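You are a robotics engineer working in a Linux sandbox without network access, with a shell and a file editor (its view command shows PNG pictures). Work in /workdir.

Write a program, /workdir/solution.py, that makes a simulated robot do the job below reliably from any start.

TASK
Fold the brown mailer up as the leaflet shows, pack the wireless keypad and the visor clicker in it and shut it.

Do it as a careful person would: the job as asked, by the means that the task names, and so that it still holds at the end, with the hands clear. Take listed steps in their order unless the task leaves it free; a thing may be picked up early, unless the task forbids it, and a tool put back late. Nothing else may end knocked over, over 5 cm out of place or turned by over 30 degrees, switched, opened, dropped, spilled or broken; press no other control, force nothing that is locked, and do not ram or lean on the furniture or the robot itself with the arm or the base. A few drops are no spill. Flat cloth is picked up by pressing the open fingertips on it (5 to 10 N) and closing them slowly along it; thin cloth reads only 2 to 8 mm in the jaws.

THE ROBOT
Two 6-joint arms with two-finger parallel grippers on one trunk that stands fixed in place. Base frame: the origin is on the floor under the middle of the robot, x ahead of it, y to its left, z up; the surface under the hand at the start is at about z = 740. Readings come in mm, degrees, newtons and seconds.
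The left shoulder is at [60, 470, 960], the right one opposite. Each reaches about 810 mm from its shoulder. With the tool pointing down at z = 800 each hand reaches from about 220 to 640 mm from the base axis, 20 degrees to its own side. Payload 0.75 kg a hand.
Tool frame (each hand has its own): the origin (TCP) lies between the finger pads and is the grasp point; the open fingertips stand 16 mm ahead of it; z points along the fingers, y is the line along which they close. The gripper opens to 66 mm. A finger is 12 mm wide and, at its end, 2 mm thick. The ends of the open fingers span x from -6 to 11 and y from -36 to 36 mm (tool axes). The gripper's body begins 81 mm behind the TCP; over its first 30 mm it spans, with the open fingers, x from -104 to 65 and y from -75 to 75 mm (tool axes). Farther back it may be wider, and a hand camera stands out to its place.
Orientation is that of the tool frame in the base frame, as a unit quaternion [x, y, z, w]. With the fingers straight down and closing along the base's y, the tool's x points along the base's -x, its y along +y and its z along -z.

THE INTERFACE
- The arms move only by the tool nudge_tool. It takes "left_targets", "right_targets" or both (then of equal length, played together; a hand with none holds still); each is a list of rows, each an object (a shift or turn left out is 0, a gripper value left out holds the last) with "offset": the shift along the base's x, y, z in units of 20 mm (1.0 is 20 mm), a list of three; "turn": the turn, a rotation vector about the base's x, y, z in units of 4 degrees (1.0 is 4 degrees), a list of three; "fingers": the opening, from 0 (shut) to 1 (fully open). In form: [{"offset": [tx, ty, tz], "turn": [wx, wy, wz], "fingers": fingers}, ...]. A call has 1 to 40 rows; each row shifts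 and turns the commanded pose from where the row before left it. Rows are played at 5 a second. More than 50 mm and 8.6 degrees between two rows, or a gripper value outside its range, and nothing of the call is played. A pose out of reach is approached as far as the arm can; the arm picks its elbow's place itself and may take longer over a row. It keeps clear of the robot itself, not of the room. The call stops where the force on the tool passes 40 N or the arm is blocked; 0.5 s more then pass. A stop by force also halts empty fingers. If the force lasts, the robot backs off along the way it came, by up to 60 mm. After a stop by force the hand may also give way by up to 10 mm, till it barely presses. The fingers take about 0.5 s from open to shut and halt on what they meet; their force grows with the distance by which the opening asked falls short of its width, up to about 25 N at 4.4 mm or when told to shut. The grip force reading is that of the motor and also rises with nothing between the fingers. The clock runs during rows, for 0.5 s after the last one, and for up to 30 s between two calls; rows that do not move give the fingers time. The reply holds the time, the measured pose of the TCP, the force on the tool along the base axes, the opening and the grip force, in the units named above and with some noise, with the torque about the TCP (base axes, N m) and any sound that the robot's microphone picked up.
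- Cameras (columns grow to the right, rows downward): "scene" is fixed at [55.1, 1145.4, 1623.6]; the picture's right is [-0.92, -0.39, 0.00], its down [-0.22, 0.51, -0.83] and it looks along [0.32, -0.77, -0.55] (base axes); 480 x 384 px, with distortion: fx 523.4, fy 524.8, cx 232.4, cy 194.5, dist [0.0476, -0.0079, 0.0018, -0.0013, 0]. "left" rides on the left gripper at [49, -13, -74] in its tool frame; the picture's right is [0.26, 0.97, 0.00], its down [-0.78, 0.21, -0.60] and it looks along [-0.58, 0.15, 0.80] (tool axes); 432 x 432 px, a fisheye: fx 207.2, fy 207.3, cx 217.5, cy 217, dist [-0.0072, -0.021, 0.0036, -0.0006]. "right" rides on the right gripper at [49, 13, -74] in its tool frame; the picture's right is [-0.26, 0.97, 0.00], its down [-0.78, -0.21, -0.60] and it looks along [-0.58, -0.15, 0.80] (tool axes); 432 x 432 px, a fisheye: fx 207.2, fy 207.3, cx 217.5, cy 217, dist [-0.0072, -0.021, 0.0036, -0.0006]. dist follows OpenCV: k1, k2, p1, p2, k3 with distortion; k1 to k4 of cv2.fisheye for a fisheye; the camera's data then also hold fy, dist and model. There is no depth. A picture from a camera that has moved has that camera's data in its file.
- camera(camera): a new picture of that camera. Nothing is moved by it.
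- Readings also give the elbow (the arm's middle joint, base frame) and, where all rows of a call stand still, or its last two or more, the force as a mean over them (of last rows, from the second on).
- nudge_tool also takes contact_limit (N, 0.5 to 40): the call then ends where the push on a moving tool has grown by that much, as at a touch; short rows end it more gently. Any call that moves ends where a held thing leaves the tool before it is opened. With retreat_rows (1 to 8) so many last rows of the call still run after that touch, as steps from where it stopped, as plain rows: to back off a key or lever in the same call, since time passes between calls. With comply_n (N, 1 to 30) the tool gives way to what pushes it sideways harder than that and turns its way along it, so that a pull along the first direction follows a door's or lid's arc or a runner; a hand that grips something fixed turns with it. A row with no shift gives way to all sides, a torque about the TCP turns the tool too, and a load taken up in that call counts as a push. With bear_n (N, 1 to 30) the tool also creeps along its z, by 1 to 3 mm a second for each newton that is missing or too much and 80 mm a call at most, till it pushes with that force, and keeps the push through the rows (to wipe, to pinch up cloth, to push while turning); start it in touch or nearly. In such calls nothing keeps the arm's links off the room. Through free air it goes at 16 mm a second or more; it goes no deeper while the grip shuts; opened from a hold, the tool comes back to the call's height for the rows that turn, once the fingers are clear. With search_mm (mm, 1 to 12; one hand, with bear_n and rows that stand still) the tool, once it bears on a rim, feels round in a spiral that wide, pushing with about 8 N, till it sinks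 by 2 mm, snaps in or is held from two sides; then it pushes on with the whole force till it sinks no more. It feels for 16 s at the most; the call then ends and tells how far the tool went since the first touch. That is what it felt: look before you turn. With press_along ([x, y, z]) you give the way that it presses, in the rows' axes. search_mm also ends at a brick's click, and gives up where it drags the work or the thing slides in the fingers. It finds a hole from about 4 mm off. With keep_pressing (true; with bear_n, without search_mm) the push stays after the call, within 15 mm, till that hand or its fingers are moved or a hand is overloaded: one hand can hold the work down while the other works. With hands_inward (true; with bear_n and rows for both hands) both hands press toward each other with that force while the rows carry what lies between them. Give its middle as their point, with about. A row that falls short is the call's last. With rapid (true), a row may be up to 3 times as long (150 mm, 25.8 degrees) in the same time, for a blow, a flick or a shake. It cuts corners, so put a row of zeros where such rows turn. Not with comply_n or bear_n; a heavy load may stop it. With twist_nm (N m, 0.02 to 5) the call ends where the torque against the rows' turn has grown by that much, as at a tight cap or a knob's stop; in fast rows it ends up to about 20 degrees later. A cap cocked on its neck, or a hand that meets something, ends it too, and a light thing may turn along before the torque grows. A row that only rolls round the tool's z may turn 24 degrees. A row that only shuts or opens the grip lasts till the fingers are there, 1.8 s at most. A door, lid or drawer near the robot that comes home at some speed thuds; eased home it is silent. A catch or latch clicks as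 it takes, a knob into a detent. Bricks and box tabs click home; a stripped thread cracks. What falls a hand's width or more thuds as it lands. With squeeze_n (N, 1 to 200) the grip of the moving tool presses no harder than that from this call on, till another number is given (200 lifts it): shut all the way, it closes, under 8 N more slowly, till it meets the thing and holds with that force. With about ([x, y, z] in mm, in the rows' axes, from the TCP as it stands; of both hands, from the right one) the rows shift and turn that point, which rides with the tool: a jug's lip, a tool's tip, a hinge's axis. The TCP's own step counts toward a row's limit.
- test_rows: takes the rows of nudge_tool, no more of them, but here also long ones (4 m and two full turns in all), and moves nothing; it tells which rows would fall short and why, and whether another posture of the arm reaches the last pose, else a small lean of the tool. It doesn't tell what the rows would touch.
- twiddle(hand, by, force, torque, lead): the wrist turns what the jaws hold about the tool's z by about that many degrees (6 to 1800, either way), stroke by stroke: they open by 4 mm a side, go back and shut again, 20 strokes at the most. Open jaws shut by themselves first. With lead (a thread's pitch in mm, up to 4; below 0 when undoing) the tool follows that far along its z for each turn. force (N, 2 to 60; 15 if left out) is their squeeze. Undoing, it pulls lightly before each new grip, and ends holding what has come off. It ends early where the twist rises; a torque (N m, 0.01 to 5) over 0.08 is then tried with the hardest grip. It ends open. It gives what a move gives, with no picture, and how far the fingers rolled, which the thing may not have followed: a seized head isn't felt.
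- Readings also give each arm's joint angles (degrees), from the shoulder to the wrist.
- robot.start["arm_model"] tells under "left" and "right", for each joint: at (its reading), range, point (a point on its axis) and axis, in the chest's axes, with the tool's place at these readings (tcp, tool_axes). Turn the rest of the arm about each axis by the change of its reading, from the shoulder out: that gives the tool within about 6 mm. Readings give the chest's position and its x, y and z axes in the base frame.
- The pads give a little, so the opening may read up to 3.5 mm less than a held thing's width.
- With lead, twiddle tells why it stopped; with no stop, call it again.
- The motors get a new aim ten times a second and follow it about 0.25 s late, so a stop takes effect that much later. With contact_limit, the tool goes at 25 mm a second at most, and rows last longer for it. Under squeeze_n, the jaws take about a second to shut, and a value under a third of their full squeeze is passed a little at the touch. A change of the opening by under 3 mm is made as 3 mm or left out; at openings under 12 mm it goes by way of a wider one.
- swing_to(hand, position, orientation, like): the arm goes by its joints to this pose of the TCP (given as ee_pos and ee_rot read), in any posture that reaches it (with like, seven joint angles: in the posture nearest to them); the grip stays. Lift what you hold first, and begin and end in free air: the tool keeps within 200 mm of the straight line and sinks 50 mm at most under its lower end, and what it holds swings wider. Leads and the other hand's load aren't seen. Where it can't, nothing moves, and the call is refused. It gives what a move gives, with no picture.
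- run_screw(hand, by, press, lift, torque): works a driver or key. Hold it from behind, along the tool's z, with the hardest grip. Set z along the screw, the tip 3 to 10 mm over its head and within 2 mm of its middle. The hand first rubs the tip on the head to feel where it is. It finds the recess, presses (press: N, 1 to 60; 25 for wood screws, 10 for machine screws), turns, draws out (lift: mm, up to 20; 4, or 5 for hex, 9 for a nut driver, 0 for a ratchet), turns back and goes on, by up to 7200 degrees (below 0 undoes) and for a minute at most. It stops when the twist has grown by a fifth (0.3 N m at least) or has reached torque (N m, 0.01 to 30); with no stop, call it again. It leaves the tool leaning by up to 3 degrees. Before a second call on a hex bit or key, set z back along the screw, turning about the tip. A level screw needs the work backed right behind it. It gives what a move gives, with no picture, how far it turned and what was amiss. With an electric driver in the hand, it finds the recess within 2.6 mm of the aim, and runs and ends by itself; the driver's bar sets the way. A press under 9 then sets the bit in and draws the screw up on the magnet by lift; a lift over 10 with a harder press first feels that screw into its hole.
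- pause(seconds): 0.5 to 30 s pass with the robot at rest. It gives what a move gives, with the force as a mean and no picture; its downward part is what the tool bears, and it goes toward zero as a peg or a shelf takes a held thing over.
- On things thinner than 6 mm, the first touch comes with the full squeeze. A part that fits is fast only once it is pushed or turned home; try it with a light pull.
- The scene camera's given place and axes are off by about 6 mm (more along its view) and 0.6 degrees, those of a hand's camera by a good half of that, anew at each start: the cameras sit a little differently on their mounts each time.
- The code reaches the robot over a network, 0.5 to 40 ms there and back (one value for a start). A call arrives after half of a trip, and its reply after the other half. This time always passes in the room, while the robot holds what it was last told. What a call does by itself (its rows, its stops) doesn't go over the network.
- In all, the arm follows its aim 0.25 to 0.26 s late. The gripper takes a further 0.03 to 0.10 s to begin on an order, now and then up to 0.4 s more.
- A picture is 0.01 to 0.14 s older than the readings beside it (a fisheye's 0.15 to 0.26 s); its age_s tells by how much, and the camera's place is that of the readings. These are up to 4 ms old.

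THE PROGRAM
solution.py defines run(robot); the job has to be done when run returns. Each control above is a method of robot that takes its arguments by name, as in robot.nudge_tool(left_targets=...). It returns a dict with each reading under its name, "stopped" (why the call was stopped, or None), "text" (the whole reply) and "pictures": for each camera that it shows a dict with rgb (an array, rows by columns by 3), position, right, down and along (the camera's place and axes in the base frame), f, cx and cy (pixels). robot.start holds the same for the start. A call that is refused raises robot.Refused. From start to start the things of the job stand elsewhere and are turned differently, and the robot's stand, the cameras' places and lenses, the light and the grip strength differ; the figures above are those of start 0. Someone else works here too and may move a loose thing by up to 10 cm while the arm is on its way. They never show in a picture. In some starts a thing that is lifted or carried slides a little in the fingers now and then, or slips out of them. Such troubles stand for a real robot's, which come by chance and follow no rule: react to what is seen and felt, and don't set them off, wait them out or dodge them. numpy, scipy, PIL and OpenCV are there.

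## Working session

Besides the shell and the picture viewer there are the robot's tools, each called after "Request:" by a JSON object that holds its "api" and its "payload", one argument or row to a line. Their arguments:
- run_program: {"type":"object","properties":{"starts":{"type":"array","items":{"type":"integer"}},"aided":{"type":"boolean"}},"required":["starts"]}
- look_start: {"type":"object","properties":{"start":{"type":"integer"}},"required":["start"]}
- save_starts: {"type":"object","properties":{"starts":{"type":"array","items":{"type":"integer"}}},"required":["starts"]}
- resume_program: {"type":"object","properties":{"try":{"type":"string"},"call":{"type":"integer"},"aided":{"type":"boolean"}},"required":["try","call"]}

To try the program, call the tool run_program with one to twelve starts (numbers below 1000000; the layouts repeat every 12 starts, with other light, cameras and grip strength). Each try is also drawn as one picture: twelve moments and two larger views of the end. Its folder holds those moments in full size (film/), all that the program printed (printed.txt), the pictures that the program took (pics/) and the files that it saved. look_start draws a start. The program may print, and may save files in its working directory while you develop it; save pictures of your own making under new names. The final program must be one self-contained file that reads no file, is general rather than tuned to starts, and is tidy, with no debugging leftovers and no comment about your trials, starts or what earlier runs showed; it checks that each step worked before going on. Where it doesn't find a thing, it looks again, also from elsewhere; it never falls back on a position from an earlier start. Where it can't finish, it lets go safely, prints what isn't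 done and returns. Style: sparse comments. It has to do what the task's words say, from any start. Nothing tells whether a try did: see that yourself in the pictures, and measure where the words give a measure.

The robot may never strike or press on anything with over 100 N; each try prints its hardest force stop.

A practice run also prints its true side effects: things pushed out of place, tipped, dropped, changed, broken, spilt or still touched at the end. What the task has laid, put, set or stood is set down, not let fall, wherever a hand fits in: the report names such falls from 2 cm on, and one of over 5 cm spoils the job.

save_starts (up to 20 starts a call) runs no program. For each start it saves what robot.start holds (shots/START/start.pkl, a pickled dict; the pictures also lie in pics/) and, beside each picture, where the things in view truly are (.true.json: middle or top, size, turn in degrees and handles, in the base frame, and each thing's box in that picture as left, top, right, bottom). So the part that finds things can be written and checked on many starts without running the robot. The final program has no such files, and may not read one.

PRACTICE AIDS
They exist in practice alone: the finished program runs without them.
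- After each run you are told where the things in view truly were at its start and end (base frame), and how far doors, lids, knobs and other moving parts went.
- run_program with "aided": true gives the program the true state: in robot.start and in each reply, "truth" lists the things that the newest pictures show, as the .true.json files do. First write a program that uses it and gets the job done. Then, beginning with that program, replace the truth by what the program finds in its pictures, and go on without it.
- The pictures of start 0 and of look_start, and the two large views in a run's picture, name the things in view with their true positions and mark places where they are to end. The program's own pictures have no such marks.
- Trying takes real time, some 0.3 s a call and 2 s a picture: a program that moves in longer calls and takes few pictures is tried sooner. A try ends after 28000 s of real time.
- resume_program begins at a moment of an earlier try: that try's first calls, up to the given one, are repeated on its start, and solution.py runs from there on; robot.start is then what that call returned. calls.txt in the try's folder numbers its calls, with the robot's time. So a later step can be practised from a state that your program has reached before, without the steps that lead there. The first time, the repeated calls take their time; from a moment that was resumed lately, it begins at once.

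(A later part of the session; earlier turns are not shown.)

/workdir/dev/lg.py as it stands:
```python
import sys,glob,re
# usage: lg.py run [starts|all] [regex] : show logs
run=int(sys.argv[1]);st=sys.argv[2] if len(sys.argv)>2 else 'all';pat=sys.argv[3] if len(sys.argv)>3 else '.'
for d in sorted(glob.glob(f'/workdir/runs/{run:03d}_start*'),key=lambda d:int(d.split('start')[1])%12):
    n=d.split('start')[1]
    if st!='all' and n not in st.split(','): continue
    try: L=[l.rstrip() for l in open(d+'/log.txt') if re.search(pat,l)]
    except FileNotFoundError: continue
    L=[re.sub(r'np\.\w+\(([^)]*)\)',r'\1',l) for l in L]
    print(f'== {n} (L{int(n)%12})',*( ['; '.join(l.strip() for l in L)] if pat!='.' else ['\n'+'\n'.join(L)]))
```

```bash
cd /workdir && diff runs/066_start72/solution.py runs/072_start84/solution.py | head -230
```

```text
245a246,248
> LABEL = np.array([(-62, 131.5), (-62, 211.5), (62, 211.5), (62, 131.5)])  # white, on the lid's outer face; a hole in the brown
> 
> 
247c250
<     """Points along each panel's outline: the panel, the point, the outward normal."""
---
>     """Points along each panel's outline and the label's: the panel, the point, the outward normal, and if it is the label's."""
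249c252
<     for k, (_, _, _, outline) in enumerate(PANELS.values()):
---
>     for k, outline in [*enumerate(panel[3] for panel in PANELS.values()), (list(PANELS).index("lid"), LABEL)]:
252c255
<             rows += [(k, *(a + (b - a) * (i + 0.5) / n), CARD / 2, *out, 0) for i in range(n)]
---
>             rows += [(k, *(a + (b - a) * (i + 0.5) / n), CARD / 2, *out, 0, outline is LABEL) for i in range(n)]
254c257
<     return rows[:, 0].astype(int), rows[:, 1:4], rows[:, 4:7]
---
>     return rows[:, 0].astype(int), rows[:, 1:4], rows[:, 4:7], rows[:, 7] > 0
257c260
< RIM_PANEL, RIM_POINT, RIM_OUT = rim_samples()
---
> RIM_PANEL, RIM_POINT, RIM_OUT, ON_LABEL = rim_samples()
295c298
<     lift = CARD / 2 * np.sign((across * face).sum(1))
---
>     lift = CARD / 2 * np.where(ON_LABEL, -1, np.sign((across * face).sum(1)))
304,305c307,309
<     ok = (behind > 14) & view.inside(pixel, 5) & (np.abs((sight * face).sum(1)) > 0.15)
<     return index[ok], lift[ok], pixel[ok], way[ok], np.isfinite(behind[ok])
---
>     facing = (sight * face).sum(1)
>     ok = np.where(ON_LABEL, (behind > -8) & (facing > 0.25), (behind > 14) & (np.abs(facing) > 0.15)) & view.inside(pixel, 5)
>     return index[ok], lift[ok], pixel[ok], way[ok], (np.isfinite(behind) & ~ON_LABEL)[ok]
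390a395,396
>         if at(inv(frames["lid"]), view.T[:3, 3])[2] < 0:
>             cv2.fillPoly(cover, [np.int32(8 * view.project(at(frames["lid"], np.c_[LABEL, np.zeros(4)])))], 0, shift=4)
405,409c411,415
< def fit_mailer(views, prior, spread):
<     """The state that fits views best, starting from a guess, and the share of edge samples that it explains."""
<     wide = [k for k in range(3, len(prior)) if spread[k] > 7]
<     starts = [prior, scan(views, prior, prior, spread, [0, 1, 2] * 2 * bool(spread[0] > 7) + wide + [0, 1, 2] + wide)]
<     fits = [refine(views, x, prior, spread, (12, 8, 5, 3, 2)) for x in starts]
---
> def fit_mailer(views, priors, spread):
>     """The state that fits views best, starting from each of some guesses, and the share of edge samples that it explains."""
>     wide = [k for k in range(3, len(spread)) if spread[k] > 7]
>     which = [0, 1, 2] * 2 * bool(spread[0] > 7) + wide + [0, 1, 2] + wide
>     fits = [refine(views, x, prior, spread, (12, 8, 5, 3, 2)) for prior in priors for x in (prior, scan(views, prior, prior, spread, which))]
868,869c874,875
<     def route(self, hand, q, margin):
<         """Postures that lead to one through free air, or None. Two trees of them grow till they meet."""
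---
>     def clearance(self, hand):
>         """A function that gives the clearance of a posture from everything."""
875a882,904
>         return clearance
> 
>     def way_out(self, hand, q, margin=14.0):
>         """Postures that lead from one in a tight place to one with room, by the roomiest of some straight ways."""
>         arm, clearance = self.hands[hand], self.clearance(hand)
>         T, best, most = arm.pose_at(q), [q], min(clearance(q), 0) - 3
>         for up, back, x, y in product((1, 0), (0, 1), (0, -0.35, 0.35), (0, -0.5, -1.1, 0.4)) if clearance(q) < margin else ():
>             way, path, gaps = up * UP - back * T[:3, 2] + self.M[:3, :2] @ (x, y), [q], []
>             for far in range(8, 130, 8) if way.any() else ():
>                 path.append(arm.solve(shifted(T, far * unit(way))))
>                 gaps.append(-np.inf if path[-1] is None else clearance(path[-1]))
>                 worth = min(np.add(gaps, 3.0 * 0.5 ** np.arange(len(gaps)))) - far / 60
>                 if worth < most or path[-1] is None:
>                     break
>                 if gaps[-1] > margin + 3:
>                     best, most = path, worth
>                     break
>         return best
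> 
>     def route(self, hand, start, q, margin):
>         """Postures that lead to one through free air, or None. Two trees of them grow till they meet."""
>         arm, clearance = self.hands[hand], self.clearance(hand)
> 
892,893c921
<         start, rng = arm.goal, np.random.default_rng(0)
<         ends = [(end, clearance(end)) for end in (start, q)]
---
>         rng, ends = np.random.default_rng(0), [(end, clearance(end)) for end in (start, q)]
911c939
<         arm = self.hands[hand]
---
>         H, arm = self.hands, self.hands[hand]
913c941,945
<         route = self.route(hand, q, margin) or self.route(hand, q, 7.0) or self.route(hand, q, 1.0)
---
>         out, into = [arm.goal], [q]
>         route = self.route(hand, arm.goal, q, margin) or self.route(hand, arm.goal, q, 7.0)
>         if not route:
>             out, into = self.way_out(hand, arm.goal), self.way_out(hand, q)[::-1]
>             route = self.route(hand, out[-1], into[0], 10.0) or self.route(hand, out[-1], into[0], 1.0)
916c948,949
<         self.hands.run({hand: [p for a, b in zip([arm.goal] + route, route) for p in self.hands.arc(hand, b, a)]}, still)
---
>         legs = [H.arc(hand, b, a) + [b] for a, b in zip(out[-1:] + route, route)]  # a row at rest keeps a corner from being cut
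>         H.run({hand: out[1:] + sum(legs, []) + into[1:]}, still)
918c951
<             self.hands.swing(hand, q)
---
>             H.swing(hand, q)
1029a1063,1064
>             if norm(miss) > 14:
>                 raise Trouble(f"the {hand} hand is held back")
1069c1104
<         """Lifts a flap off the table by the friction of a finger's pad on its edge, and lets it go again."""
---
>         """Lifts a flap off the table by the friction of a pad on its edge, briskly as it creeps, and lets it go again."""
1081c1116
<         self.go(hand, [hook_pose(crease, way, stance, a, r, z) for a in angles], 6,
---
>         self.go(hand, [hook_pose(crease, way, stance, a, r, z) for a in angles], 16,
1131a1167,1176
> # An ear's angle, and the tilt, heading and roll of the finger that pushes it.
> EARS = {"right back ear": np.array([(0, 52, 175, 40), (145, 46, 158, 40)], float),
>         "right front ear": np.array([(-45, 28, 198, 66), (30, 50, 177, 66)], float)}
> 
> 
> def ear_pose(angles, name, change):
>     stance = [np.interp(angles[name], EARS[name][:, 0], column) for column in EARS[name].T[1:]]
>     return behind(angles, name, (123, 76.5 if "back" in name else -76.5), lean(*np.add(stance, change)))
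> 
> 
1189,1191c1234,1238
< ITEMS = {"clicker": ((40, 72, 17), [(0, 0, 39, 71, 0.25), (0, 21.5, 27, 12.5, 0.9), (0, 5, 27, 12.5, 0.9), (0, -23, 26, 4, 0.55)]),
<          "keypad": ((46, 114, 18), [(0, 0, 46, 114, 1.0), (0, -39, 35, 12, 0.42)]
<                     + [(x, y, 10, 11, 0.48) for x in (-12.5, 0, 12.5) for y in (26.5, 11.5, -3.5, -18.5)])}
---
> ITEMS = {"clicker": ((40, 72, 17), [(0, 0, 39, 71, 0.25), (0, 21.5, 27, 12.5, 0.9), (0, 5, 27, 12.5, 0.9), (0, -23, 27, 5, 0.63)]),
>          "keypad": ((46, 114, 18), [(0, 0, 46, 114, 1.0), (0, 45.5, 30, 5, 0.75), (0, -39, 35, 12, 0.22), (0, -39, 22, 5.5, 0.7)]
>                     + [(x, y, *key) for x in (-12.5, 0, 12.5) for y in (26.7, 11.7, -3.3, -18.3) for key in ((10, 11, 0.22), (4.5, 6.5, 0.75))])}
> LEAST_LIKENESS = {"clicker": 0.73, "keypad": 0.57}
> MIDDLE_OF_KEYS = {"clicker": 13.25, "keypad": 4.2}
1289,1291c1336,1337
<     """How well a picture shows an item's top face at a place (x, y, yaw, height)."""
<     w, h, _ = ITEMS[name][0]
<     P = np.stack(np.meshgrid(np.arange(-w / 2, w / 2 + 0.1, cell), np.arange(-h / 2, h / 2 + 0.1, cell), [place[3]]), -1)[:, :, 0]
---
>     """How well a picture shows an item's print at a place (x, y, yaw, height), whatever shadows lie on it."""
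>     P = np.stack(np.meshgrid(*[np.arange(2 - n / 2, n / 2 - 1.9, cell) for n in ITEMS[name][0][:2]], [place[3]]), -1)[:, :, 0]
1293c1339,1340
<     return np.corrcoef(light.ravel(), printed(name, P[..., :2], 1.8).ravel())[0, 1] if seen.all() and light.std() > 1 else 0.0
---
>     a, b = [gaussian_filter(grey, 1 / cell) / gaussian_filter(grey, 17 / cell) for grey in (light + 5, printed(name, P[..., :2], 1.5))]
>     return np.corrcoef(a.ravel(), b.ravel())[0, 1] if seen.all() and light.std() > 1 else 0.0
1312c1359
<     return best, max(f for f in found if abs(wrap(f[1][2] - best[2])) > 90)[1]
---
>     return [best] + [max(f for f in found if low < abs(wrap(f[1][2] - best[2])) <= low + 90)[1] for low in (40, 130)]
1317,1318c1364,1366
<     z, fits = ITEMS[name][0][2] + raised, []
<     for first in seek_item(name, views, GRID + z * UP if around is None else patch(*around[:2], radius, 2.5, z)):
---
>     z = ITEMS[name][0][2] + raised
> 
>     def fitted(first):
1321,1325c1369,1377
<         fits.append(minimize(lambda x: -np.mean([likeness(name, view, (*x, z)) for view in best]), first, method="Nelder-Mead",
<                              options={"initial_simplex": first + 3 * np.tri(4, 3, -1), "xatol": 0.2, "fatol": 0.002}))
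<     fit = min(fits, key=lambda fit: fit.fun)
<     print('item', name, fit.x, [float(round(-f.fun, 2)) for f in fits])  # DEV
<     return fit.x if -fit.fun > (0.55 if raised else 0.72) else None
---
>         fit = minimize(lambda x: -np.mean([likeness(name, view, (*x, z)) for view in best]), first, method="Nelder-Mead",
>                        options={"initial_simplex": first + 3 * np.tri(4, 3, -1), "xatol": 0.2, "fatol": 0.002})
>         return -fit.fun, tuple(fit.x)
> 
>     score, place = max(map(fitted, seek_item(name, views, GRID + z * UP if around is None else patch(*around[:2], radius, 2.5, z))))
>     turned = (*at(on_table(*place), (0, 2 * MIDDLE_OF_KEYS[name], 0))[:2], place[2] + 180)
>     score, place = max((score, place), fitted(turned))
>     print('item', name, np.array(place), round(score, 2))  # DEV
>     return place if score > LEAST_LIKENESS[name] else None
1334a1387,1391
> # The shapes in which a side wall and the lid come to rest.
> SHAPES = {"right outer": [side_angles(row) for row in ((3, 2, 8), (48, 4, 15), (50, 36, 14), (52, 52, 62), (90, 88, 92))],
>           "tuck": [{"lid": lid, "tuck": tuck} for lid, tuck in ((9, 66), (52, 70), (90, 89))]}
> 
> 
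1349c1406
<     table, scene = None, None
---
>     table, scene, locked = None, None, ()
1426,1428c1483,1485
<     @property
<     def state(self):
<         return np.array([*self.M[:2, 3], heading(self.M[:, 0])] + [self.angles.get(name, 0.0) for name in CREASES])
---
>     def state(self, shape=()):
>         angles = {**self.angles, **self.mirrored(dict(shape))}
>         return np.array([*self.M[:2, 3], heading(self.M[:, 0])] + [angles.get(name, 0.0) for name in CREASES])
1434c1491
<         fits = [fit_mailer(views, self.state, spread)]
---
>         fits = [fit_mailer(views, [self.state()], spread)]
1436c1493
<             fits += [fit_mailer(views, np.r_[guess_blank(view)[1], flat], spread) for view in views]
---
>             fits += [fit_mailer(views, [np.r_[guess_blank(view)[1], flat]], spread) for view in views]
1446c1503
<     def see(self, *free, closely=False, doubt=18.0, parked=True):
---
>     def see(self, *free, closely=False, unsure=False, parked=True):
1449,1454c1506,1513
<         free = [self.named(name) for name in free]
<         views, creases = self.views(closely), np.array([doubt if name in free else 3.0 for name in CREASES])
<         x, share = fit_mailer(views, self.state, np.r_[5, 5, 2.5, creases])
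<         if share < 0.5:
<             for spread in (np.r_[5, 5, 2.5, 2 * creases + 6], np.r_[18, 18, 8, creases], np.r_[45, 45, 16, creases]):
<                 x, share = max((x, share), fit_mailer(views, self.state, spread), key=lambda fit: fit[1])
---
>         priors = [self.state()] + [self.state(shape) for name in free if unsure for shape in SHAPES.get(name, ())]
>         doubt = 35.0 if unsure and len(priors) == 1 else 18.0
>         fixed = [name for name in CREASES if name.split()[0] in self.locked and "wing" not in name]
>         views, creases = self.views(closely), np.array([doubt if self.named(name) in free else 0.3 if name in fixed else 3.0 for name in CREASES])
>         x, share = fit_mailer(views, priors, np.r_[5, 5, 2.5, creases])
>         for spread in (np.r_[18, 18, 8, creases], np.r_[5, 5, 2.5, 2 * creases + 6], np.r_[45, 45, 16, creases]):
>             if share < 0.55:
>                 x, share = max((x, share), fit_mailer(views, priors, spread), key=lambda fit: fit[1])
1515a1575
>         ear = surface(hand_parts(ear_pose({"back": 73, "right back ear": 0}, "right back ear", (-16, -10, -45)), 0)) * (-1, 1, 1)
1519c1579
<             card, hands = LEAFLET.gap(leaflet, at(M, OUTLINE)), LEAFLET.gap(leaflet, at(M, elbowroom))
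---
>             card, arms, hand = [LEAFLET.gap(leaflet, at(M, P)) for P in (OUTLINE, elbowroom, ear)]
1524c1584
```

```bash
cd /workdir && python3 dev/lg.py 72 all "back_wall|back wall|curl|u5|close:|S[0-9]+:" | sed 's/| r tip[^;]*//g; s/box=[^ ]* //g; s/[LR]wing=[-0-9]* //g' | cut -c1-1500
```

```text
== 84 (L0) [253] back_wall: | saw  0.69; [313] back_wall: back=74 lid=0 Rbe=5 | saw back=75 Rbe=5 0.66; [594] curl: Rbe=89 Rfe=89 Rinner=7 Router=85 Rtop=67 ; [609] curl_side: Rbe=85 Rfe=87 Rinner=2 Router=51 Rtop=38 | saw Router=51 Rtop=29 Rinner=12 back=64 front=89 0.87; [636] u5: back=90 front=88 Lbe=83 Rbe=89 Rfe=89 Rinner=50 Router=89 Rtop=98 ; [642] close: back=88 Lbe=73 Rbe=90 Rfe=90 Rinner=99 Router=90 Rtop=82 ; [800] curl: back=89 Lbe=88 Linner=7 Louter=80 Ltop=96 Rtop=94 | l tip [83.  -3.8 64.3] aim [83.5 -0.  65.7] F [-4.3  1.7  3.3] w 0.0; [815] curl_side: Lbe=87 Lfe=88 Linner=2 Louter=51 Ltop=56 | saw Louter=50 Ltop=41 Linner=20 back=87 front=88 0.78 OFF Ltop=41/56 Linner=20/2; [845] u5: Lbe=90 Lfe=90 Linner=42 Louter=90 Ltop=99 | l tip [71.2 -4.9 29. ] aim [72.2 -8.  25. ] F [ 6.7 -2.7  4.9] w 38.1; [851] close: Linner=108 Ltop=72 Rinner=85 | l tip [85.4 -7.3 29.7] aim [85.5 -8.  26.2] F [-8.1  4.6  1.6] w 8.7; [856] S10: Linner=98 Ltop=83 | l tip [85.5 -7.7 15.8] aim [85.4 -7.3 20.6] F [-0.7  0.  12.8] w 9.5
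== 85 (L1) [253] back_wall: | saw  0.66; [313] back_wall: back=74 lid=0 Rbe=6 | saw back=74 Rbe=6 0.67; [591] curl: front=87 Rbe=85 Rfe=89 Rinner=12 Router=82 Rtop=67 ; [606] curl_side: back=62 Rbe=83 Rfe=88 Rinner=2 Router=50 Rtop=40 | saw Router=51 Rtop=18 Rinner=25 back=62 front=87 0.87 OFF Rinner=25/2 Rtop=18/40; [632] u5: back=86 Lbe=80 Rbe=90 Rfe=90 Rinner=48 Router=90 Rtop=98 ; [638] close: back=82 front=86 Lbe=75 Lfe=86 Rinner=111 Rtop=69 ; [643] S10: back=83 Rinner=108 Rtop=72 ; [649] S15: Rinner=101 Rtop=80 ; [789] curl: Lbe=88 Lfe=88 Linner=6 Louter=78 Ltop=96 Rtop=94 | l tip [85.3 -2.5 64.5] aim [83.5 -0.  65.7] F [-2.2  1.7  0.6] w 0.0; [804] curl_side: Lfe=87 Linner=2 Louter=51 Ltop=56 Rtop=93 | saw Louter=50 Ltop=41 Linner=20 back=88 front=88 0.71 OFF Ltop=41/56 Linner=20/2; [834] u5: Lbe=90 Lfe=90 Linner=42 Louter=90 Ltop=99 Rtop=94 | l tip [71.2 -2.8 30.9] aim [72.2 -8.  25. ] F [ 6.8 -2.6  5. ] w 36.6; [840] close: Linner=99 Ltop=81 | l tip [83.6 -6.4 29.2] aim [85.5 -8.  26.2] F [-11.    7.3   1.1] w 8.7
== 86 (L2) [375] back_wall: | saw  0.65; Trying to raise the back wall: the mailer has slipped; ^ at 408 ['back_wall', 'lift']; [474] back_wall: | saw  0.65; Trying to raise the back wall: the mailer has slipped; ^ at 511 ['back_wall', 'lift']; [579] back_wall: | saw  0.63; [607] back_wall: back=76 front=1 lid=-1 Rbe=8 | saw back=77 Rbe=9 0.62; [821] curl: Rbe=85 Rinner=8 Router=81 Rtop=70 ; [836] curl_side: Rbe=83 Rinner=2 Router=51 Rtop=42 | saw Router=50 Rtop=19 Rinner=29 back=65 front=87 0.82 OFF Rinner=29/2 Rtop=19/42; [859] u5: back=85 Lbe=79 Lfe=83 Rbe=90 Rfe=90 Rinner=50 Router=90 Rtop=94 ; [863] close: back=84 front=86 Lbe=73 Rinner=113 Rtop=67 ; [868] S10: back=87 front=88 Rinner=100 Rtop=80 ; [996] curl: Lbe=88 Lfe=88 Linner=7 Louter=79 Ltop=96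 | l tip [82.5 -3.  63.4] aim [83.5 -0.  65.7] F [-6.4  5.2  2.2] w 0.0; [1011] curl_side: Lbe=85 Lfe=86 Linner=2 Louter=51 Ltop=56 | saw Louter=49 Ltop=47 Linner=13 back=88 front=88 0.72; [1035] u5: Lbe=90 Lfe=90 Linner=43 Louter=90 Ltop=100 Rinner=85 | l tip [71.4 -6.3 28.6] aim [72.2 -8.  25. ] F [ 5.3 -2.7  4. ] w 38.3; [1039] close: Linner=108 Ltop=72 | l tip [84.5 -4.4 29.1] aim [85.5 -8.  26.2] F [-5.6  5.3 -0.1] w 8.8; [1044] S10: Linner=99 Ltop=82 | l tip [83.9 -3.9 17.9] aim [84.5 -4.4 20.3] F [ 6.1 -3.  11.4] w 9.4
== 87 (L3) [218] back_wall: | saw  0.67; [261] back_wall: back=76 front=1 lid=-1 Rbe=5 | saw back=76 Rbe=6 0.60; [628] curl: back=63 front=70 Rbe=96 Rfe=98 Router=93 ; [643] curl_side: Rbe=83 Rfe=85 Router=54 | saw Router=52 Rtop=13 Rinner=-3 back=64 front=70 0.75; [668] u5: back=92 front=72 Lbe=81 Rbe=90 Rfe=91 Rinner=112 Router=90 Rtop=28 ; [672] close: front=73 Lbe=73 Lfe=84 Rfe=89 Rinner=115 Rtop=33 
== 88 (L4) [202] back_wall:  | saw  0.57; Trying to raise the back wall: the right arm cannot reach; ^ at 253 ['back_wall', 'go', 'joint_path']; [323] back_wall: | saw  0.68; [344] back_wall: back=74 Lfe=1 lid=-1 Rbe=7 | saw back=74 Rbe=8 0.57; [563] curl: Rbe=89 Rfe=89 Rinner=8 Router=85 Rtop=67 ; [578] curl_side: Rbe=82 Rfe=87 Rinner=2 Router=51 Rtop=38 | saw Router=51 Rtop=20 Rinner=23 back=64 front=88 0.84 OFF Rtop=20/38 Rinner=23/2; [604] u5: back=85 front=88 Lbe=79 Rbe=89 Rfe=89 Rinner=55 Router=89 Rtop=93 ; [610] close: back=83 Lbe=73 Rbe=90 Rfe=90 Rinner=107 Router=90 Rtop=73 ; [615] S10: back=87 Rinner=101 Rtop=80 ; [793] curl: Lbe=88 Lfe=89 Linner=6 Louter=80 Ltop=96 Rtop=94 | l tip [84.4 -3.9 64. ] aim [83.5 -0.  65.7] F [-5.4  3.8  1.8] w 0.0; [808] curl_side: Lbe=87 Lfe=86 Linner=2 Louter=51 Ltop=56 Rtop=93 | saw Louter=51 Ltop=44 Linner=15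 back=86 front=89 0.79 OFF Linner=15/2; [836] u5: Lbe=90 Lfe=90 Linner=40 Louter=90 Ltop=99 Rtop=94 | l tip [70.8 -5.5 31. ] aim [72.2 -8.  25. ] F [ 5.6 -2.7  4.2] w 38.0; [840] close: Linner=111 Ltop=69 | l tip [84.3 -6.4 31.3] aim [85.5 -8.  26.2] F [-8.3  5.6  0.4] w 8.5; [845] S10: Linner=99 Ltop=81 | l tip [84.1 -6.2 24. ] aim [84.3 -6.4 21.6] F [ 2.2 -1.7 13. ] w 9.2
== 89 (L5) [207] back_wall: | saw  0.71; [252] back_wall: back=76 front=1 lid=-1 Rbe=9 | saw back=77 Rbe=13 0.70; [452] curl: front=88 Rbe=88 Rfe=89 Rinner=11 Router=84 Rtop=66 ; [467] curl_side: Rbe=85 Rfe=88 Rinner=2 Router=51 Rtop=38 | saw Router=51 Rtop=16 Rinner=27 back=64 front=85 0.93 OFF Rtop=16/38 Rinner=27/2; [491] u5: back=85 Lbe=80 Rbe=89 Rfe=90 Rinner=49 Router=90 Rtop=96 ; [495] close: back=86 front=87 Lbe=76 Lfe=84 Rbe=90 Rinner=110 Rtop=70 ; [500] S10: back=87 Rinner=100 Rtop=80 ; [663] curl: Lfe=89 Linner=6 Louter=81 Ltop=96 | l tip [82.9 -2.5 64.5] aim [83.5 -0.  65.7] F [-4.3  2.5  2.5] w 0.0; [678] curl_side: Lbe=88 Lfe=86 Linner=2 Louter=51 Ltop=56 | saw Louter=51 Ltop=46 Linner=13 back=87 front=86 0.79; [704] u5: Lbe=90 Lfe=90 Linner=52 Louter=90 Ltop=99 | l tip [71.1 -7.9 23.3] aim [72.2 -8.  25. ] F [ 4.4 -2.6  2.7] w 37.8; [708] close: front=88 Linner=106 Ltop=74 | l tip [ 81.6 -10.1  25. ] aim [85.5 -8.  26.2] F [-10.9   4.8  -1.6] w 8.6; [713] S10: front=89 Linner=100 Ltop=81 | l tip [ 82.  -10.   13.7] aim [ 81.6 -10.1  17.8] F [-1.3  2.4 12.2] w 9.1
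== 90 (L6) [205] back_wall: | saw  0.66; [264] back_wall: back=76 lid=-1 Rbe=8 Rtop=1 | saw back=76 Rbe=10 0.67; [495] curl: Rbe=86 Rfe=89 Rinner=11 Router=83 Rtop=67 ; [510] curl_side: Rbe=83 Rfe=88 Rinner=2 Router=50 Rtop=39 | saw Router=50 Rtop=16 Rinner=29 back=64 front=87 0.84 OFF Rtop=16/39 Rinner=29/2; [532] u5: back=85 Lbe=76 Lfe=84 Rbe=89 Rfe=89 Rinner=52 Router=89 Rtop=92 ; [538] close: back=84 front=87 Lbe=71 Rbe=90 Rfe=90 Rinner=111 Router=90 Rtop=69 ; [543] S10: back=87 front=88 Rinner=100 Rtop=81 ; [686] curl: Lbe=88 Lfe=88 Linner=6 Louter=77 Ltop=97 Rtop=95 | l tip [85.7 -2.  64.2] aim [83.5 -0.  65.7] F [-4.6  5.3  2.2] w 0.0; [701] curl_side: Lbe=86 Lfe=86 Linner=2 Louter=50 Ltop=57 Rtop=94 | saw Louter=52 Ltop=41 Linner=18 back=87 front=89 0.77 OFF Linner=18/2 Ltop=41/57; [731] u5: Lbe=90 Lfe=90 Linner=47 Louter=90 Ltop=99 Rinner=85 | l tip [71.5 -7.5 25.1] aim [72.2 -8.  25. ] F [ 3.5 -2.   3.5] w 37.4; [735] close: front=88 Linner=106 Ltop=74 | l tip [ 83.3 -10.4  26.3] aim [85.5 -8.  26.2] F [-8.6  3.2  0.2] w 8.5; [740] S10: front=89 Linner=100 Ltop=80 | l tip [ 83.7 -11.5  16.5] aim [ 83.3 -10.4  18.6] F [-1.1  2.1 12.9] w 9.2
== 91 (L7) [223] back_wall: | saw  0.71; Trying to raise the back wall: the mailer has slipped; ^ at 259 ['back_wall', 'lift']; [328] back_wall: | saw  0.71; Trying to raise the back wall: the mailer has slipped; ^ at 366 ['back_wall', 'lift']; [436] back_wall: | saw  0.71; Trying to raise the back wall: the mailer has slipped; ^ at 469 ['back_wall', 'lift']; [541] back_wall:  | saw  0.65; [567] back_wall: back=65 front=1 lid=0 Rbe=6 Rtop=1 | saw back=66 Rbe=11 0.73; [864] curl: back=55 front=87 Rbe=92 Rfe=90 Rinner=2 Router=90 Rtop=25 ; [879] curl_side: Rbe=84 Rfe=87 Rinner=1 Router=51 Rtop=20 | saw Router=50 Rtop=15 Rinner=10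 back=54 front=85 0.89; [898] u5: back=81 Lbe=79 Rbe=89 Rfe=89 Rinner=80 Router=88 Rtop=69 ; [906] close: back=82 Lbe=68 Rbe=90 Rfe=90 Rinner=115 Router=90 Rtop=65 ; [911] S10: Rinner=114 Rtop=66 ; [917] S15: Rinner=113 Rtop=67 
== 92 (L8) [201] back_wall:  | saw  0.52; Trying to raise the back wall: the mailer has slipped; ^ at 238 ['back_wall', 'lift']; [309] back_wall: | saw  0.54; [365] back_wall:  | saw back=7 Rbe=2 0.53; Trying to raise the back wall: the back wall does not stay up; ^ at 367 ['back_wall']; Trying to raise the back wall: a hand is blocked; ^ at 395 ['back_wall', 'hold', 'bear', 'press', 'send', 'play', 'lose_track']; [462] back_wall:  | saw  0.52; [493] back_wall: back=73 front=1 Rbe=8 | saw back=73 Rbe=9 0.64; [739] curl: Lbe=83 Lfe=84 Rbe=84 Rfe=88 Rinner=10 Router=79 Rtop=72 ; [754] curl_side: back=63 Rbe=83 Rfe=87 Rinner=2 Router=51 Rtop=43 | saw Router=51 Rtop=15 Rinner=33 back=64 front=87 0.81 OFF Rinner=33/2 Rtop=15/43; [780] u5: back=86 Lbe=82 Rbe=90 Rfe=90 Rinner=44 Router=90 Rtop=99 ; [786] close: back=83 front=87 Lbe=72 Rinner=110 Rtop=70 ; [791] S10: back=87 front=88 Rinner=101 Rtop=80 ; [984] curl: Lbe=88 Lfe=89 Linner=6 Louter=79 Ltop=96 Rtop=94 | l tip [83.4 -4.8 63.9] aim [83.5 -0.  65.7] F [-5.5  3.9  2.5] w 0.0; [999] curl_side: Lbe=86 Linner=2 Louter=51 Ltop=56 | saw Louter=50 Ltop=48 Linner=12 back=87 front=89 0.78; [1030] u5: Lbe=90 Lfe=90 Linner=44 Louter=90 Ltop=99 | l tip [71.8 -6.  29.1] aim [72.2 -8.  25. ] F [ 5.4 -3.   5.2] w 36.8; [1036] close: Linner=112 Ltop=68 | l tip [84.8 -6.9 29.6] aim [85.5 -8.  26.2] F [-4.1  2.5  0.3] w 8.7; [1041] S10: Linner=98 Ltop=82 | l tip [84.5 -7.6 17.3] aim [84.8 -6.9 20.6] F [-1.   0.5 13.9] w 9.4
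== 93 (L9) [181] back_wall:  | saw  0.73; Trying to raise the back wall: the mailer has slipped; ^ at 218 ['back_wall', 'lift']; [297] back_wall: | saw  0.70; Trying to raise the back wall: the mailer has slipped; ^ at 331 ['back_wall', 'lift']; [399] back_wall:  | saw  0.70; Trying to raise the back wall: the mailer has slipped; ^ at 441 ['back_wall', 'lift']; [508] back_wall: | saw  0.70; Trying to raise the back wall: the mailer has slipped; ^ at 550 ['back_wall', 'lift']; [624] back_wall: | saw  0.69; Trying to raise the back wall: the mailer has slipped; ^ at 666 ['back_wall', 'lift']; [736] back_wall: | saw  0.68; Trying to raise the back wall: the mailer has slipped; ^ at 757 ['back_wall', 'lift']; FAILED step 2 raise the back wall at call 760 t 1011
== 94 (L10) [322] back_wall: | saw  0.65; Trying to raise the back wall: the mailer has slipped; ^ at 356 ['back_wall', 'lift']; [423] back_wall: | saw  0.66; [469] back_wall: back=76 lid=-1 Rbe=8 Rtop=1 | saw back=76 Rbe=9 0.66; [734] curl: front=85 Rbe=91 Rfe=89 Rinner=4 Router=88 Rtop=52 ; [749] curl_side: Rbe=83 Rfe=88 Rinner=2 Router=51 Rtop=26 | saw Router=51 Rtop=17 Rinner=13 back=65 front=84 0.84; [772] u5: back=85 Lbe=76 Lfe=83 Rbe=90 Rfe=90 Rinner=54 Router=90 Rtop=92 ; [776] close: back=84 Lbe=70 Rinner=112 Rtop=68 ; [781] S10: back=87 front=88 Rinner=100 Rtop=80 ; [919] curl: Lbe=88 Lfe=88 Linner=8 Louter=75 Ltop=96 | l tip [84.2 -2.1 62.9] aim [83.5 -0.  65.7] F [-3.3  0.8  1.7] w 0.0; [934] curl_side: Lbe=85 Lfe=86 Linner=2 Louter=51 Ltop=56 | saw Louter=50 Ltop=38 Linner=23 back=88 front=88 0.72 OFF Ltop=38/56 Linner=23/2; [964] u5: Lbe=90 Lfe=90 Linner=47 Louter=90 Ltop=99 | l tip [71.  -8.7 24.8] aim [72.2 -8.  25. ] F [ 4.4 -2.9  2.8] w 36.7; [970] close: front=88 Linner=107 Ltop=74 | l tip [83.7 -9.8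 26.8] aim [85.5 -8.  26.2] F [-4.3  0.9 -0.4] w 8.6; [975] S10: front=89 Linner=99 Ltop=81 | l tip [ 83.7 -10.6  14.5] aim [83.7 -9.8 18.9] F [-2.2  3.6 12. ] w 9.4
== 95 (L11) [198] back_wall: | saw  0.60; [240] back_wall: back=72 Ltop=0 lid=0 Rbe=6 Rtop=1 | saw back=73 Rbe=11 0.67; [628] curl: back=61 Rbe=88 Rfe=89 Rinner=10 Router=84 Rtop=67 ; [643] curl_side: back=62 Rbe=84 Rfe=87 Rinner=2 Router=50 Rtop=38 | saw Router=50 Rtop=29 Rinner=14 back=62 front=84 0.82; [662] u5: back=89 Lbe=82 Rbe=90 Rfe=90 Rinner=48 Router=90 Rtop=99 tuck=0 ; [668] close: back=86 front=87 Lbe=71 Lfe=84 Rinner=111 Rtop=70 ; [673] S10: back=87 Rinner=100 Rtop=80 ; [853] curl: Lbe=88 Lfe=88 Linner=6 Louter=78 Ltop=96 Rtop=94 | l tip [84.4 -2.6 63.9] aim [83.5 -0.  65.7] F [-3.3  2.8  2.2] w 0.0; [868] curl_side: Lbe=87 Lfe=86 Linner=2 Louter=51 Ltop=57 Rtop=93 | saw Louter=53 Ltop=40 Linner=18 back=88 front=84 0.75 OFF Linner=18/2 Ltop=40/57; [898] u5: Lbe=90 Lfe=90 Linner=49 Louter=90 Ltop=99 Rtop=94 | l tip [72.  -8.2 23.8] aim [72.2 -8.  25. ] F [ 4.9 -2.8  2.7] w 37.0; [902] close: front=88 Linner=106 Ltop=74 | l tip [81.4 -7.8 26.5] aim [85.5 -8.  26.2] F [-13.2   6.2  -1.5] w 8.7; [907] S10: front=89 Linner=100 Ltop=81 | l tip [81.2 -7.5 16.1] aim [81.4 -7.8 18.7] F [-2.6  2.2 13.4] w 9.2
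```

```bash
cd /workdir && python3 dev/lg.py 66 all "choose|MARK [123] " | cut -c1-420; echo; python3 dev/lg.py 72 all "choose|MARK [123] " | cut -c1-420;  grep -n "^39[0-9] \|^40[0-3] \|^35[3-6] " runs/072_start87/forces.txt | cut -c1-230
```

```text
== 72 (L0) MARK 1 call 246 t 361 cpu 34; MARK 2 call 302 t 449 cpu 35; MARK 3 call 366 t 558 cpu 38; choose right ((-13, -8), -1, 90, 180) 5.1; choose left ((13, -8), 25, 14, 193) -1.4; choose right (-45, 63, -30, 45) 3.8
== 73 (L1) MARK 1 call 336 t 448 cpu 31; MARK 2 call 567 t 740 cpu 40; MARK 3 call 679 t 903 cpu 44; choose left (42, 25, 0) 13.5; choose right (-18, 0, 0) 15.2; choose left (-35, 63, -18, -45) 3.9; choose right (0, 20) -4.6; choose left (-45, 63, -24, -45) 3.2; choose right (0, 20) -5.0; choose left (-45, 63, -24, -45) 3.2; choose right (0, 20) -4.9; choose left (-45, 63, -24, -45) 3.1; choose right (0, 20) -5.0; ch
== 74 (L2) MARK 1 call 227 t 361 cpu 33; MARK 2 call 284 t 450 cpu 35; MARK 3 call 359 t 567 cpu 38; choose right ((-13, -8), 4, 90, 180) 3.9; choose left ((13, -8), 30, 14, 208) -2.4; choose left ((13, -8), 25, 14, 178) -2.2; choose right (0, 28) 6.0; choose left (-35, 63, -18, -45) 3.3; choose right (0, 20) -4.9; choose left (-35, 63, -18, -45) 3.1; choose right (0, 20) -4.7; choose left (-35, 63, -18, -45) 3.3; ch
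== 75 (L3) MARK 1 call 202 t 304 cpu 25; MARK 2 call 258 t 391 cpu 27; MARK 3 call 365 t 550 cpu 31
== 76 (L4) MARK 1 call 187 t 310 cpu 29; MARK 2 call 253 t 408 cpu 31; MARK 3 call 320 t 519 cpu 34; choose left (0, 20) -5.0; choose left (0, 20) -5.2; choose left (0, 20) -5.2; choose left (0, 20) -5.1; choose left (0, 20) -5.0
== 77 (L5) MARK 1 call 187 t 310 cpu 29; MARK 2 call 247 t 401 cpu 31; MARK 3 call 314 t 513 cpu 34; choose left (0, 20) -5.0; choose left (0, 20) -4.8; choose left (0, 20) -4.3; choose left (0, 20) -4.9; choose left (0, 20) -4.5
== 78 (L6) MARK 1 call 186 t 301 cpu 30; MARK 2 call 250 t 394 cpu 32; MARK 3 call 320 t 509 cpu 34
== 79 (L7) MARK 1 call 213 t 368 cpu 39; MARK 2 call 366 t 598 cpu 58; MARK 3 call 431 t 710 cpu 61
== 80 (L8) MARK 1 call 192 t 315 cpu 27; MARK 2 call 249 t 402 cpu 30; MARK 3 call 318 t 514 cpu 32
== 81 (L9) MARK 1 call 150 t 266 cpu 29; MARK 2 call 209 t 357 cpu 31; MARK 3 call 281 t 472 cpu 33
== 82 (L10) MARK 1 call 245 t 364 cpu 34; MARK 2 call 309 t 456 cpu 36; MARK 3 call 420 t 620 cpu 40
== 83 (L11) MARK 1 call 190 t 321 cpu 30; MARK 2 call 246 t 411 cpu 32; MARK 3 call 311 t 522 cpu 36; choose left (-16, -10, -45) -4.3; choose left (10, 90) 18.4; choose left (10, 90) 18.1; choose right ((-13, -8), -1, 90, 180) 5.1; choose left (-10, -10, -30) 7.1; choose left ((13, -8), 25, 14, 193) -1.3; choose left (-7, 0) -1.0; choose left (-7, 0) -0.8; choose right (0, 12) -0.0; choose left (-7, 0) -0.9; choose 

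== 84 (L0) MARK 1 call 239 t 372 cpu 35; MARK 2 call 315 t 494 cpu 39; MARK 3 call 427 t 664 cpu 43; choose left (0, 0, -20) 1.0; choose left (0, 0, 20) 4.0; choose right (-45, 72, -30, -45) 2.8; ^ at 1186 ['shut', 'wing', 'hold_box', 'hold', 'choose']; ^ at 1198 ['shut', 'wing', 'hold_box', 'hold', 'choose']; ^ at 1210 ['shut', 'wing', 'hold_box', 'hold', 'choose']; ^ at 1222 ['shut', 'wing', 'hold_box', 'hold', 'ch
== 85 (L1) choose right (-18, 0, 0) 14.4; MARK 1 call 240 t 366 cpu 35; choose left ((0, 0), 45, 79, 38) 11.0; MARK 2 call 315 t 484 cpu 38; MARK 3 call 440 t 673 cpu 43; choose left (8, 0, 20) 1.3; choose left (42, 25, 0) 13.5; choose left ((0, 0), 25, 14, 193) 4.6; choose left (-35, 63, -18, -45) 3.2
== 86 (L2) MARK 1 call 323 t 489 cpu 44; MARK 2 call 609 t 857 cpu 58; MARK 3 call 674 t 967 cpu 60; choose left (8, 0, 20) 2.5; choose left ((0, 0), 25, 14, 193) 3.2; choose left (-35, 63, -24, -45) 3.6; choose right (0, 28) -5.7; choose right ((-13, -8), 9, 90, 180) -4.2; choose right (0, 28) 2.2; choose left ((6, -3), 30, 24, 208) -0.1; choose left ((6, -3), 30, 24, 208) 0.3; choose left ((6, -3), 30, 24, 208) 0.7
== 87 (L3) MARK 1 call 200 t 323 cpu 27; MARK 2 call 263 t 417 cpu 29; MARK 3 call 461 t 695 cpu 38
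== 88 (L4) MARK 1 call 187 t 314 cpu 31; MARK 2 call 346 t 540 cpu 38; MARK 3 call 412 t 651 cpu 41; choose left (8, 0, 20) 1.9; choose left ((0, 0), 25, 14, 193) 4.7
== 89 (L5) MARK 1 call 190 t 302 cpu 31; MARK 2 call 254 t 396 cpu 33; MARK 3 call 318 t 506 cpu 36; choose left (8, 0, -45) 5.3
== 90 (L6) MARK 1 call 190 t 316 cpu 31; MARK 2 call 266 t 432 cpu 34; MARK 3 call 332 t 543 cpu 37; choose left (8, 0, 20) 1.3
== 91 (L7) MARK 1 call 209 t 348 cpu 39; MARK 2 call 569 t 812 cpu 56; MARK 3 call 694 t 994 cpu 61
== 92 (L8) MARK 1 call 187 t 305 cpu 29; MARK 2 call 495 t 735 cpu 58; MARK 3 call 601 t 895 cpu 62; choose left (0, 0, -20) 1.1; choose left (0, 0, 20) 3.7; choose left ((0, 0), 25, 14, 193) 5.2
== 93 (L9) MARK 1 call 167 t 287 cpu 30
== 94 (L10) MARK 1 call 305 t 456 cpu 41; MARK 2 call 471 t 680 cpu 49; MARK 3 call 581 t 843 cpu 53; choose left (8, 0, 20) 2.0; choose left (-35, 63, -30, 45) 3.4
== 95 (L11) MARK 1 call 185 t 322 cpu 30; choose left ((0, 0), 45, 79, 38) 8.9; MARK 2 call 242 t 413 cpu 33; MARK 3 call 359 t 594 cpu 38; choose left (0, 0, -20) 2.5; choose left (8, 0, -45) 5.0; choose left (10, 90) 17.9; choose left (-20, 0, 0) 5.8
284:354 540 nudge r [400.   37.2 752.1] F [-0.2 -0.2 25.1] 25 w 0.0 | [280.9 -50.5 786.8] F [-3.4 -5.6  2.5] 7 w 66.0 reach>travel>run>send>play
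285:355 541 nudge r [400.1  37.3 752. ] F [-0.9 -0.3 24.4] 24 w 0.0 | [280.5 -51.4 761.5] F [-3.1 -6.8 15.5] 17 w 66.0 move>follow>run>send>play
286:356 542 nudge r [400.1  37.4 752. ] F [ 1.  -0.2 24.1] 24 w 0.0 | [280.6 -51.3 761.4] F [ -7.9 -14.9  18.7] 25 w 66.0 front_wall>reach>settle>send>play
310:390 596 nudge l [400.4  35.2 752.1] F [-4.3  7.1  7. ] 11 w 0.0 | [ 330.  -227.4  965.6] F [ 2.3  1.6 -0.3] 3 w 66.0 touch>follow>run>send>play
311:391 597 nudge l [400.9  35.5 752. ] F [ 4.4 -3.1 22.4] 23 w 0.0 | [ 330.  -227.5  965.7] F [ 2.9  2.  -1.6] 4 w 66.0 hold>bear>press>send>play
312:395 602 nudge r [400.9  35.5 751.9] F [ 3.4 -2.1 23.7] 24 w 0.0 | [284.5 -52.9 785.4] F [-3.3 -6.2  3.2] 8 w 66.0 reach>travel>run>send>play
313:396 604 nudge r [400.9  35.5 751.9] F [ 3.4 -2.8 23. ] 23 w 0.0 | [284.5 -52.2 761.6] F [ 0.2 -1.2 13.1] 13 w 66.0 move>follow>run>send>play
314:397 604 nudge r [401.   35.4 751.9] F [ 3.1 -2.5 22.8] 23 w 0.0 | [284.5 -52.2 761.5] F [-1.7 -6.2 16.8] 18 w 66.0 front_wall>reach>settle>send>play
315:398 606 nudge r [401.   35.4 751.9] F [ 3.5 -2.9 22.6] 23 w 0.0 | [284.5 -52.3 761.5] F [ 0.9 -3.5 21.4] 22 w 66.0 front_wall>reach>settle>send>play
316:399 606 nudge r [400.9  35.4 751.9] F [ 2.  -0.9 24.4] 24 w 0.0 | [284.5 -52.4 761.6] F [ 0.6 -3.2  8.9] 9 w 66.0 front_wall>reach>settle>send>play
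317:400 612 nudge r [401.5  35.5 751.6] F [-0.7  1.3  4. ] 4 w 0.0 | [364.5 -55.5 787.3] F [-2.1 -3.3  7.2] 8 w 29.8 front_wall>go>run>send>play
```

```bash
cd /workdir && for s in 066_start81 072_start93 066_start79 072_start91; do echo $s; grep "hook>\|>hook\|bear" runs/$s/forces.txt | awk -v a=0 '/hook/{a++} a>=1 && a<12' | cut -c1-210 | head -12; done
```

```text
066_start81
166 287 nudge r [342.2 -76.2 755.5] F [-4.6  7.5 23.6] 25 w 0.0 | [ 475.8 -122.7  775.6] F [-5.5 -4.1 -0.7] 7 w 66.0 hook>reach>settle>send>play
167 288 nudge r [342.2 -76.2 755.5] F [-4.2  7.9 24.2] 26 w 0.0 | [ 475.9 -122.1  776.3] F [11.1  8.7 -3. ] 14 w 66.0 hook>reach>settle>send>play
168 288 nudge r [342.2 -76.2 755.5] F [-2.8  7.3 24.2] 25 w 0.0 | [ 473.7 -122.9  773.2] F [-1.3 -1.1 -0.5] 2 w 66.0 hook>reach>settle>send>play
169 289 nudge r [342.2 -76.2 755.5] F [-4.   6.4 23.7] 25 w 0.0 | [ 473.  -123.4  772.8] F [ 5.5  3.8 -1.3] 7 w 66.0 hook>reach>settle>send>play
170 290 nudge r [342.2 -76.2 755.5] F [-2.5  7.1 25.5] 27 w 0.0 | [ 470.6 -125.4  770. ] F [ 7.1  4.3 -1.7] 8 w 66.0 hook>reach>settle>send>play
171 291 nudge r [342.2 -76.2 755.5] F [-4.   5.7 23.6] 25 w 0.0 | [ 471.  -124.8  771.1] F [-5.6 -4.3 -0.5] 7 w 66.0 hook>reach>settle>send>play
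178 297 nudge lr [342.1 -76.3 755.5] F [-7.  -5.8 24. ] 26 w 0.0 | [ 468.2 -126.4  763.9] F [23.9  3.6 -1.6] 24 w 66.1 hook>go>run>send>play
179 300 nudge lr [341.5 -76.6 755.5] F [-7.2  1.8 22.1] 23 w 0.0 | [ 460.9 -127.9  806.2] F [21.4  4.8  1. ] 22 w 66.0 hook>go>run>send>play
180 303 nudge lr [341.5 -76.7 755.4] F [-2.7  0.4 22.9] 23 w 0.0 | [ 483.3 -124.5  851.5] F [-0.9 -0.5 -3.9] 4 w 66.0 hook>go>run>send>play
212 365 nudge l [392.2  41.3 767.2] F [ 2.3 -2.7 -5.6] 7 w 0.0 | [ 341.7 -257.2  970.2] F [ 2.5  1.7 -1.4] 3 w 66.0 bear>reach>settle>send>play
213 366 nudge l [392.6  41.  769.3] F [ 4.8 -4.1 -5.7] 9 w 0.0 | [ 341.7 -257.2  970.3] F [ 3.2  1.1 -1.1] 4 w 66.0 bear>reach>settle>send>play
214 367 nudge l [391.8  41.2 768.9] F [ 0.9 -0.9  1.4] 2 w 0.0 | [ 341.6 -257.2  970.3] F [ 2.4  0.5 -1.4] 3 w 66.0 bear>reach>settle>send>play
072_start93
184 309 nudge r [339.5 -72.6 754.9] F [-1.5 -4.8 22.8] 23 w 0.0 | [ 471.7 -125.3  771.4] F [-2.  -1.9  1.3] 3 w 66.1 hook>reach>settle>send>play
185 310 nudge r [339.5 -72.6 754.9] F [-1.3 -4.6 22.1] 23 w 0.0 | [ 471.4 -125.4  771.3] F [-4.8 -3.1  1.5] 6 w 66.1 hook>reach>settle>send>play
186 311 nudge r [339.5 -72.5 755. ] F [-2.1  5.1 21.6] 22 w 0.0 | [ 470.6 -125.1  771.4] F [-8.6 -7.9  2.4] 12 w 66.1 hook>reach>settle>send>play
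187 312 nudge r [339.5 -72.6 755. ] F [-1.9  3.8 21.3] 22 w 0.0 | [ 473.3 -123.1  775.2] F [-6.5 -3.4 -1. ] 7 w 66.1 hook>reach>settle>send>play
188 312 nudge r [339.5 -72.6 755. ] F [-2.6  3.4 20.5] 21 w 0.0 | [ 470.8 -124.   771. ] F [ 7.7  4.8 -2. ] 9 w 66.1 hook>reach>settle>send>play
189 313 nudge r [339.5 -72.6 755. ] F [-2.6  3.4 21.2] 22 w 0.0 | [ 470.7 -123.8  771. ] F [ 5.8  3.9 -0.9] 7 w 66.1 hook>reach>settle>send>play
196 319 nudge lr [344.6 -70.4 755.1] F [-5.6  7.4 20.6] 23 w 0.0 | [ 464.4 -123.7  764.6] F [15.6 -1.6  0.4] 16 w 66.1 hook>go>run>send>play
197 322 nudge lr [346.4 -69.6 755.1] F [-2.7  4.1 21.3] 22 w 0.0 | [ 442.2 -114.2  800.2] F [11.5  8.6 -2.8] 15 w 66.1 hook>go>run>send>play
198 325 nudge lr [346.3 -69.7 755.1] F [ 2.4 -6.4 21. ] 22 w 0.0 | [ 480.8 -125.4  855.3] F [ 0.4 -0.1 -3.9] 4 w 66.1 hook>go>run>send>play
205 338 nudge r [346.2 -69.6 755. ] F [ 1.6 -2.7 22.2] 22 w 0.0 | [ 456.8 -126.7  771.9] F [ 4.6  4.9 -2.4] 7 w 66.1 hook>reach>settle>send>play
212 344 nudge lr [345.6 -69.8 755.1] F [-4.9  6.7 21.8] 23 w 0.0 | [ 450.4 -126.   764. ] F [16.1 -1.4 -1. ] 16 w 66.1 hook>go>run>send>play
066_start79
230 390 nudge r [351.4 -76.4 756.1] F [ 0.6  0.3 23.2] 23 w 0.0 | [ 476.6 -123.8  763. ] F [ 6.1  4.6 -0.9] 8 w 66.0 hook>reach>settle>send>play
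231 391 nudge r [351.4 -76.4 756.1] F [-1.1 -0.9 22. ] 22 w 0.0 | [ 476.6 -123.7  763.4] F [ 1.2  0.7 -0.1] 1 w 66.0 hook>reach>settle>send>play
237 396 nudge lr [350.9 -76.5 756.2] F [-8.8  6.3 23. ] 25 w 0.0 | [ 470.4 -122.7  757.9] F [23.9  6.2 -0.7] 25 w 66.0 hook>go>run>send>play
238 399 nudge lr [349.9 -76.8 756.3] F [-8.8  6.8 23.1] 26 w 0.0 | [ 464.1 -124.8  793.5] F [20.5  7.  -1.3] 22 w 66.0 hook>go>run>send>play
239 402 nudge lr [350.  -76.8 756.1] F [  0.1 -10.4  23.8] 26 w 0.0 | [ 488.6 -123.4  845.8] F [-0.9 -0.8 -3.7] 4 w 66.0 hook>go>run>send>play
294 491 nudge l [411.3 188.  968.6] F [-2.   0.9  0.3] 2 w 0.0 | [ 211.2 -234.3  965. ] F [2.4 4.8 0.8] 5 w 65.7 bear>reach>grip>send>play
297 497 nudge l [400.6  77.  765.8] F [0.  1.2 2.4] 3 w 0.0 | [ 210.9 -234.6  964.4] F [ 2.4  4.  -0.6] 5 w 65.7 bear>reach>settle>send>play
298 498 nudge l [399.   76.5 764.1] F [-4.   3.9  2. ] 6 w 0.0 | [ 210.9 -234.7  964.3] F [ 2.6  3.  -0.4] 4 w 65.7 bear>reach>settle>send>play
299 499 nudge l [402.3  76.2 767.6] F [ 0.6 -0.8 -4.4] 5 w 0.0 | [ 210.9 -234.7  964.3] F [ 1.3  3.6 -0.4] 4 w 65.7 bear>reach>settle>send>play
300 500 nudge l [401.1  75.4 767. ] F [ 0.5 -0.4  2.7] 3 w 0.0 | [ 210.9 -234.8  964.3] F [1.5 3.4 0.1] 4 w 65.7 bear>reach>settle>send>play
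301 501 nudge l [399.6  77.  764.9] F [-0.8  1.9  2.1] 3 w 0.0 | [ 210.9 -234.8  964.3] F [ 1.4  2.  -0.3] 2 w 65.7 bear>reach>settle>send>play
302 501 nudge l [399.3  77.  764.9] F [-2.7  2.4 -1.1] 4 w 0.0 | [ 210.9 -234.8  964.3] F [1.5 2.9 0.2] 3 w 65.7 bear>reach>settle>send>play
072_start91
226 370 nudge r [349.9 -71.4 755.8] F [-0.3 -5.3 21.3] 22 w 0.0 | [ 476.4 -119.7  763.3] F [ 2.2  1.4 -4.4] 5 w 66.0 hook>reach>settle>send>play
227 371 nudge r [349.9 -71.4 755.8] F [-0.3 -5.4 21.8] 22 w 0.0 | [ 477.1 -118.4  765.3] F [0.8 1.4 0.4] 2 w 66.0 hook>reach>settle>send>play
233 376 nudge lr [352.4 -70.5 756.1] F [-2.9 -5.9 20.6] 22 w 0.0 | [ 471.1 -119.2  757.9] F [23.1  3.5  0.1] 23 w 66.0 hook>go>run>send>play
234 379 nudge lr [355.4 -68.7 755.9] F [-1.4 -1.  20.6] 21 w 0.0 | [ 449.6 -111.9  790.5] F [12.6  9.1 -3. ] 16 w 66.0 hook>go>run>send>play
235 382 nudge lr [355.3 -68.6 755.9] F [  3.5 -10.1  21.4] 24 w 0.0 | [ 488.4 -119.2  846.6] F [-0.7 -0.5 -4.4] 4 w 66.0 hook>go>run>send>play
242 395 nudge r [355.1 -68.4 755.9] F [ 2.9 -5.5 21.6] 22 w 0.0 | [ 466.3 -122.7  762.8] F [0.9 0.7 2.3] 3 w 66.0 hook>reach>settle>send>play
243 396 nudge r [355.1 -68.4 755.9] F [ 2.  -5.1 21.4] 22 w 0.0 | [ 465.  -124.   762.8] F [-3.9 -3.7  2.5] 6 w 66.0 hook>reach>settle>send>play
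244 397 nudge r [355.1 -68.4 755.9] F [ 2.6 -5.5 21.2] 22 w 0.0 | [ 465.1 -123.9  764. ] F [-2.6 -1.7 -1.4] 3 w 66.0 hook>reach>settle>send>play
245 398 nudge r [355.1 -68.4 755.9] F [ 2.8 -4.7 21.9] 23 w 0.0 | [ 466.4 -122.6  764.6] F [ 0.6  0.1 -0.3] 1 w 66.0 hook>reach>settle>send>play
246 399 nudge r [355.  -68.4 755.9] F [ 2.3 -4.1 20.4] 21 w 0.0 | [ 465.3 -123.3  762. ] F [-6.1 -3.8  2. ] 7 w 66.0 hook>reach>settle>send>play
247 400 nudge r [355.  -68.4 755.9] F [ 3.3 -4.7 20.4] 21 w 0.0 | [ 465.5 -123.2  762.3] F [ 4.1  3.2 -1.6] 5 w 66.0 hook>reach>settle>send>play
```

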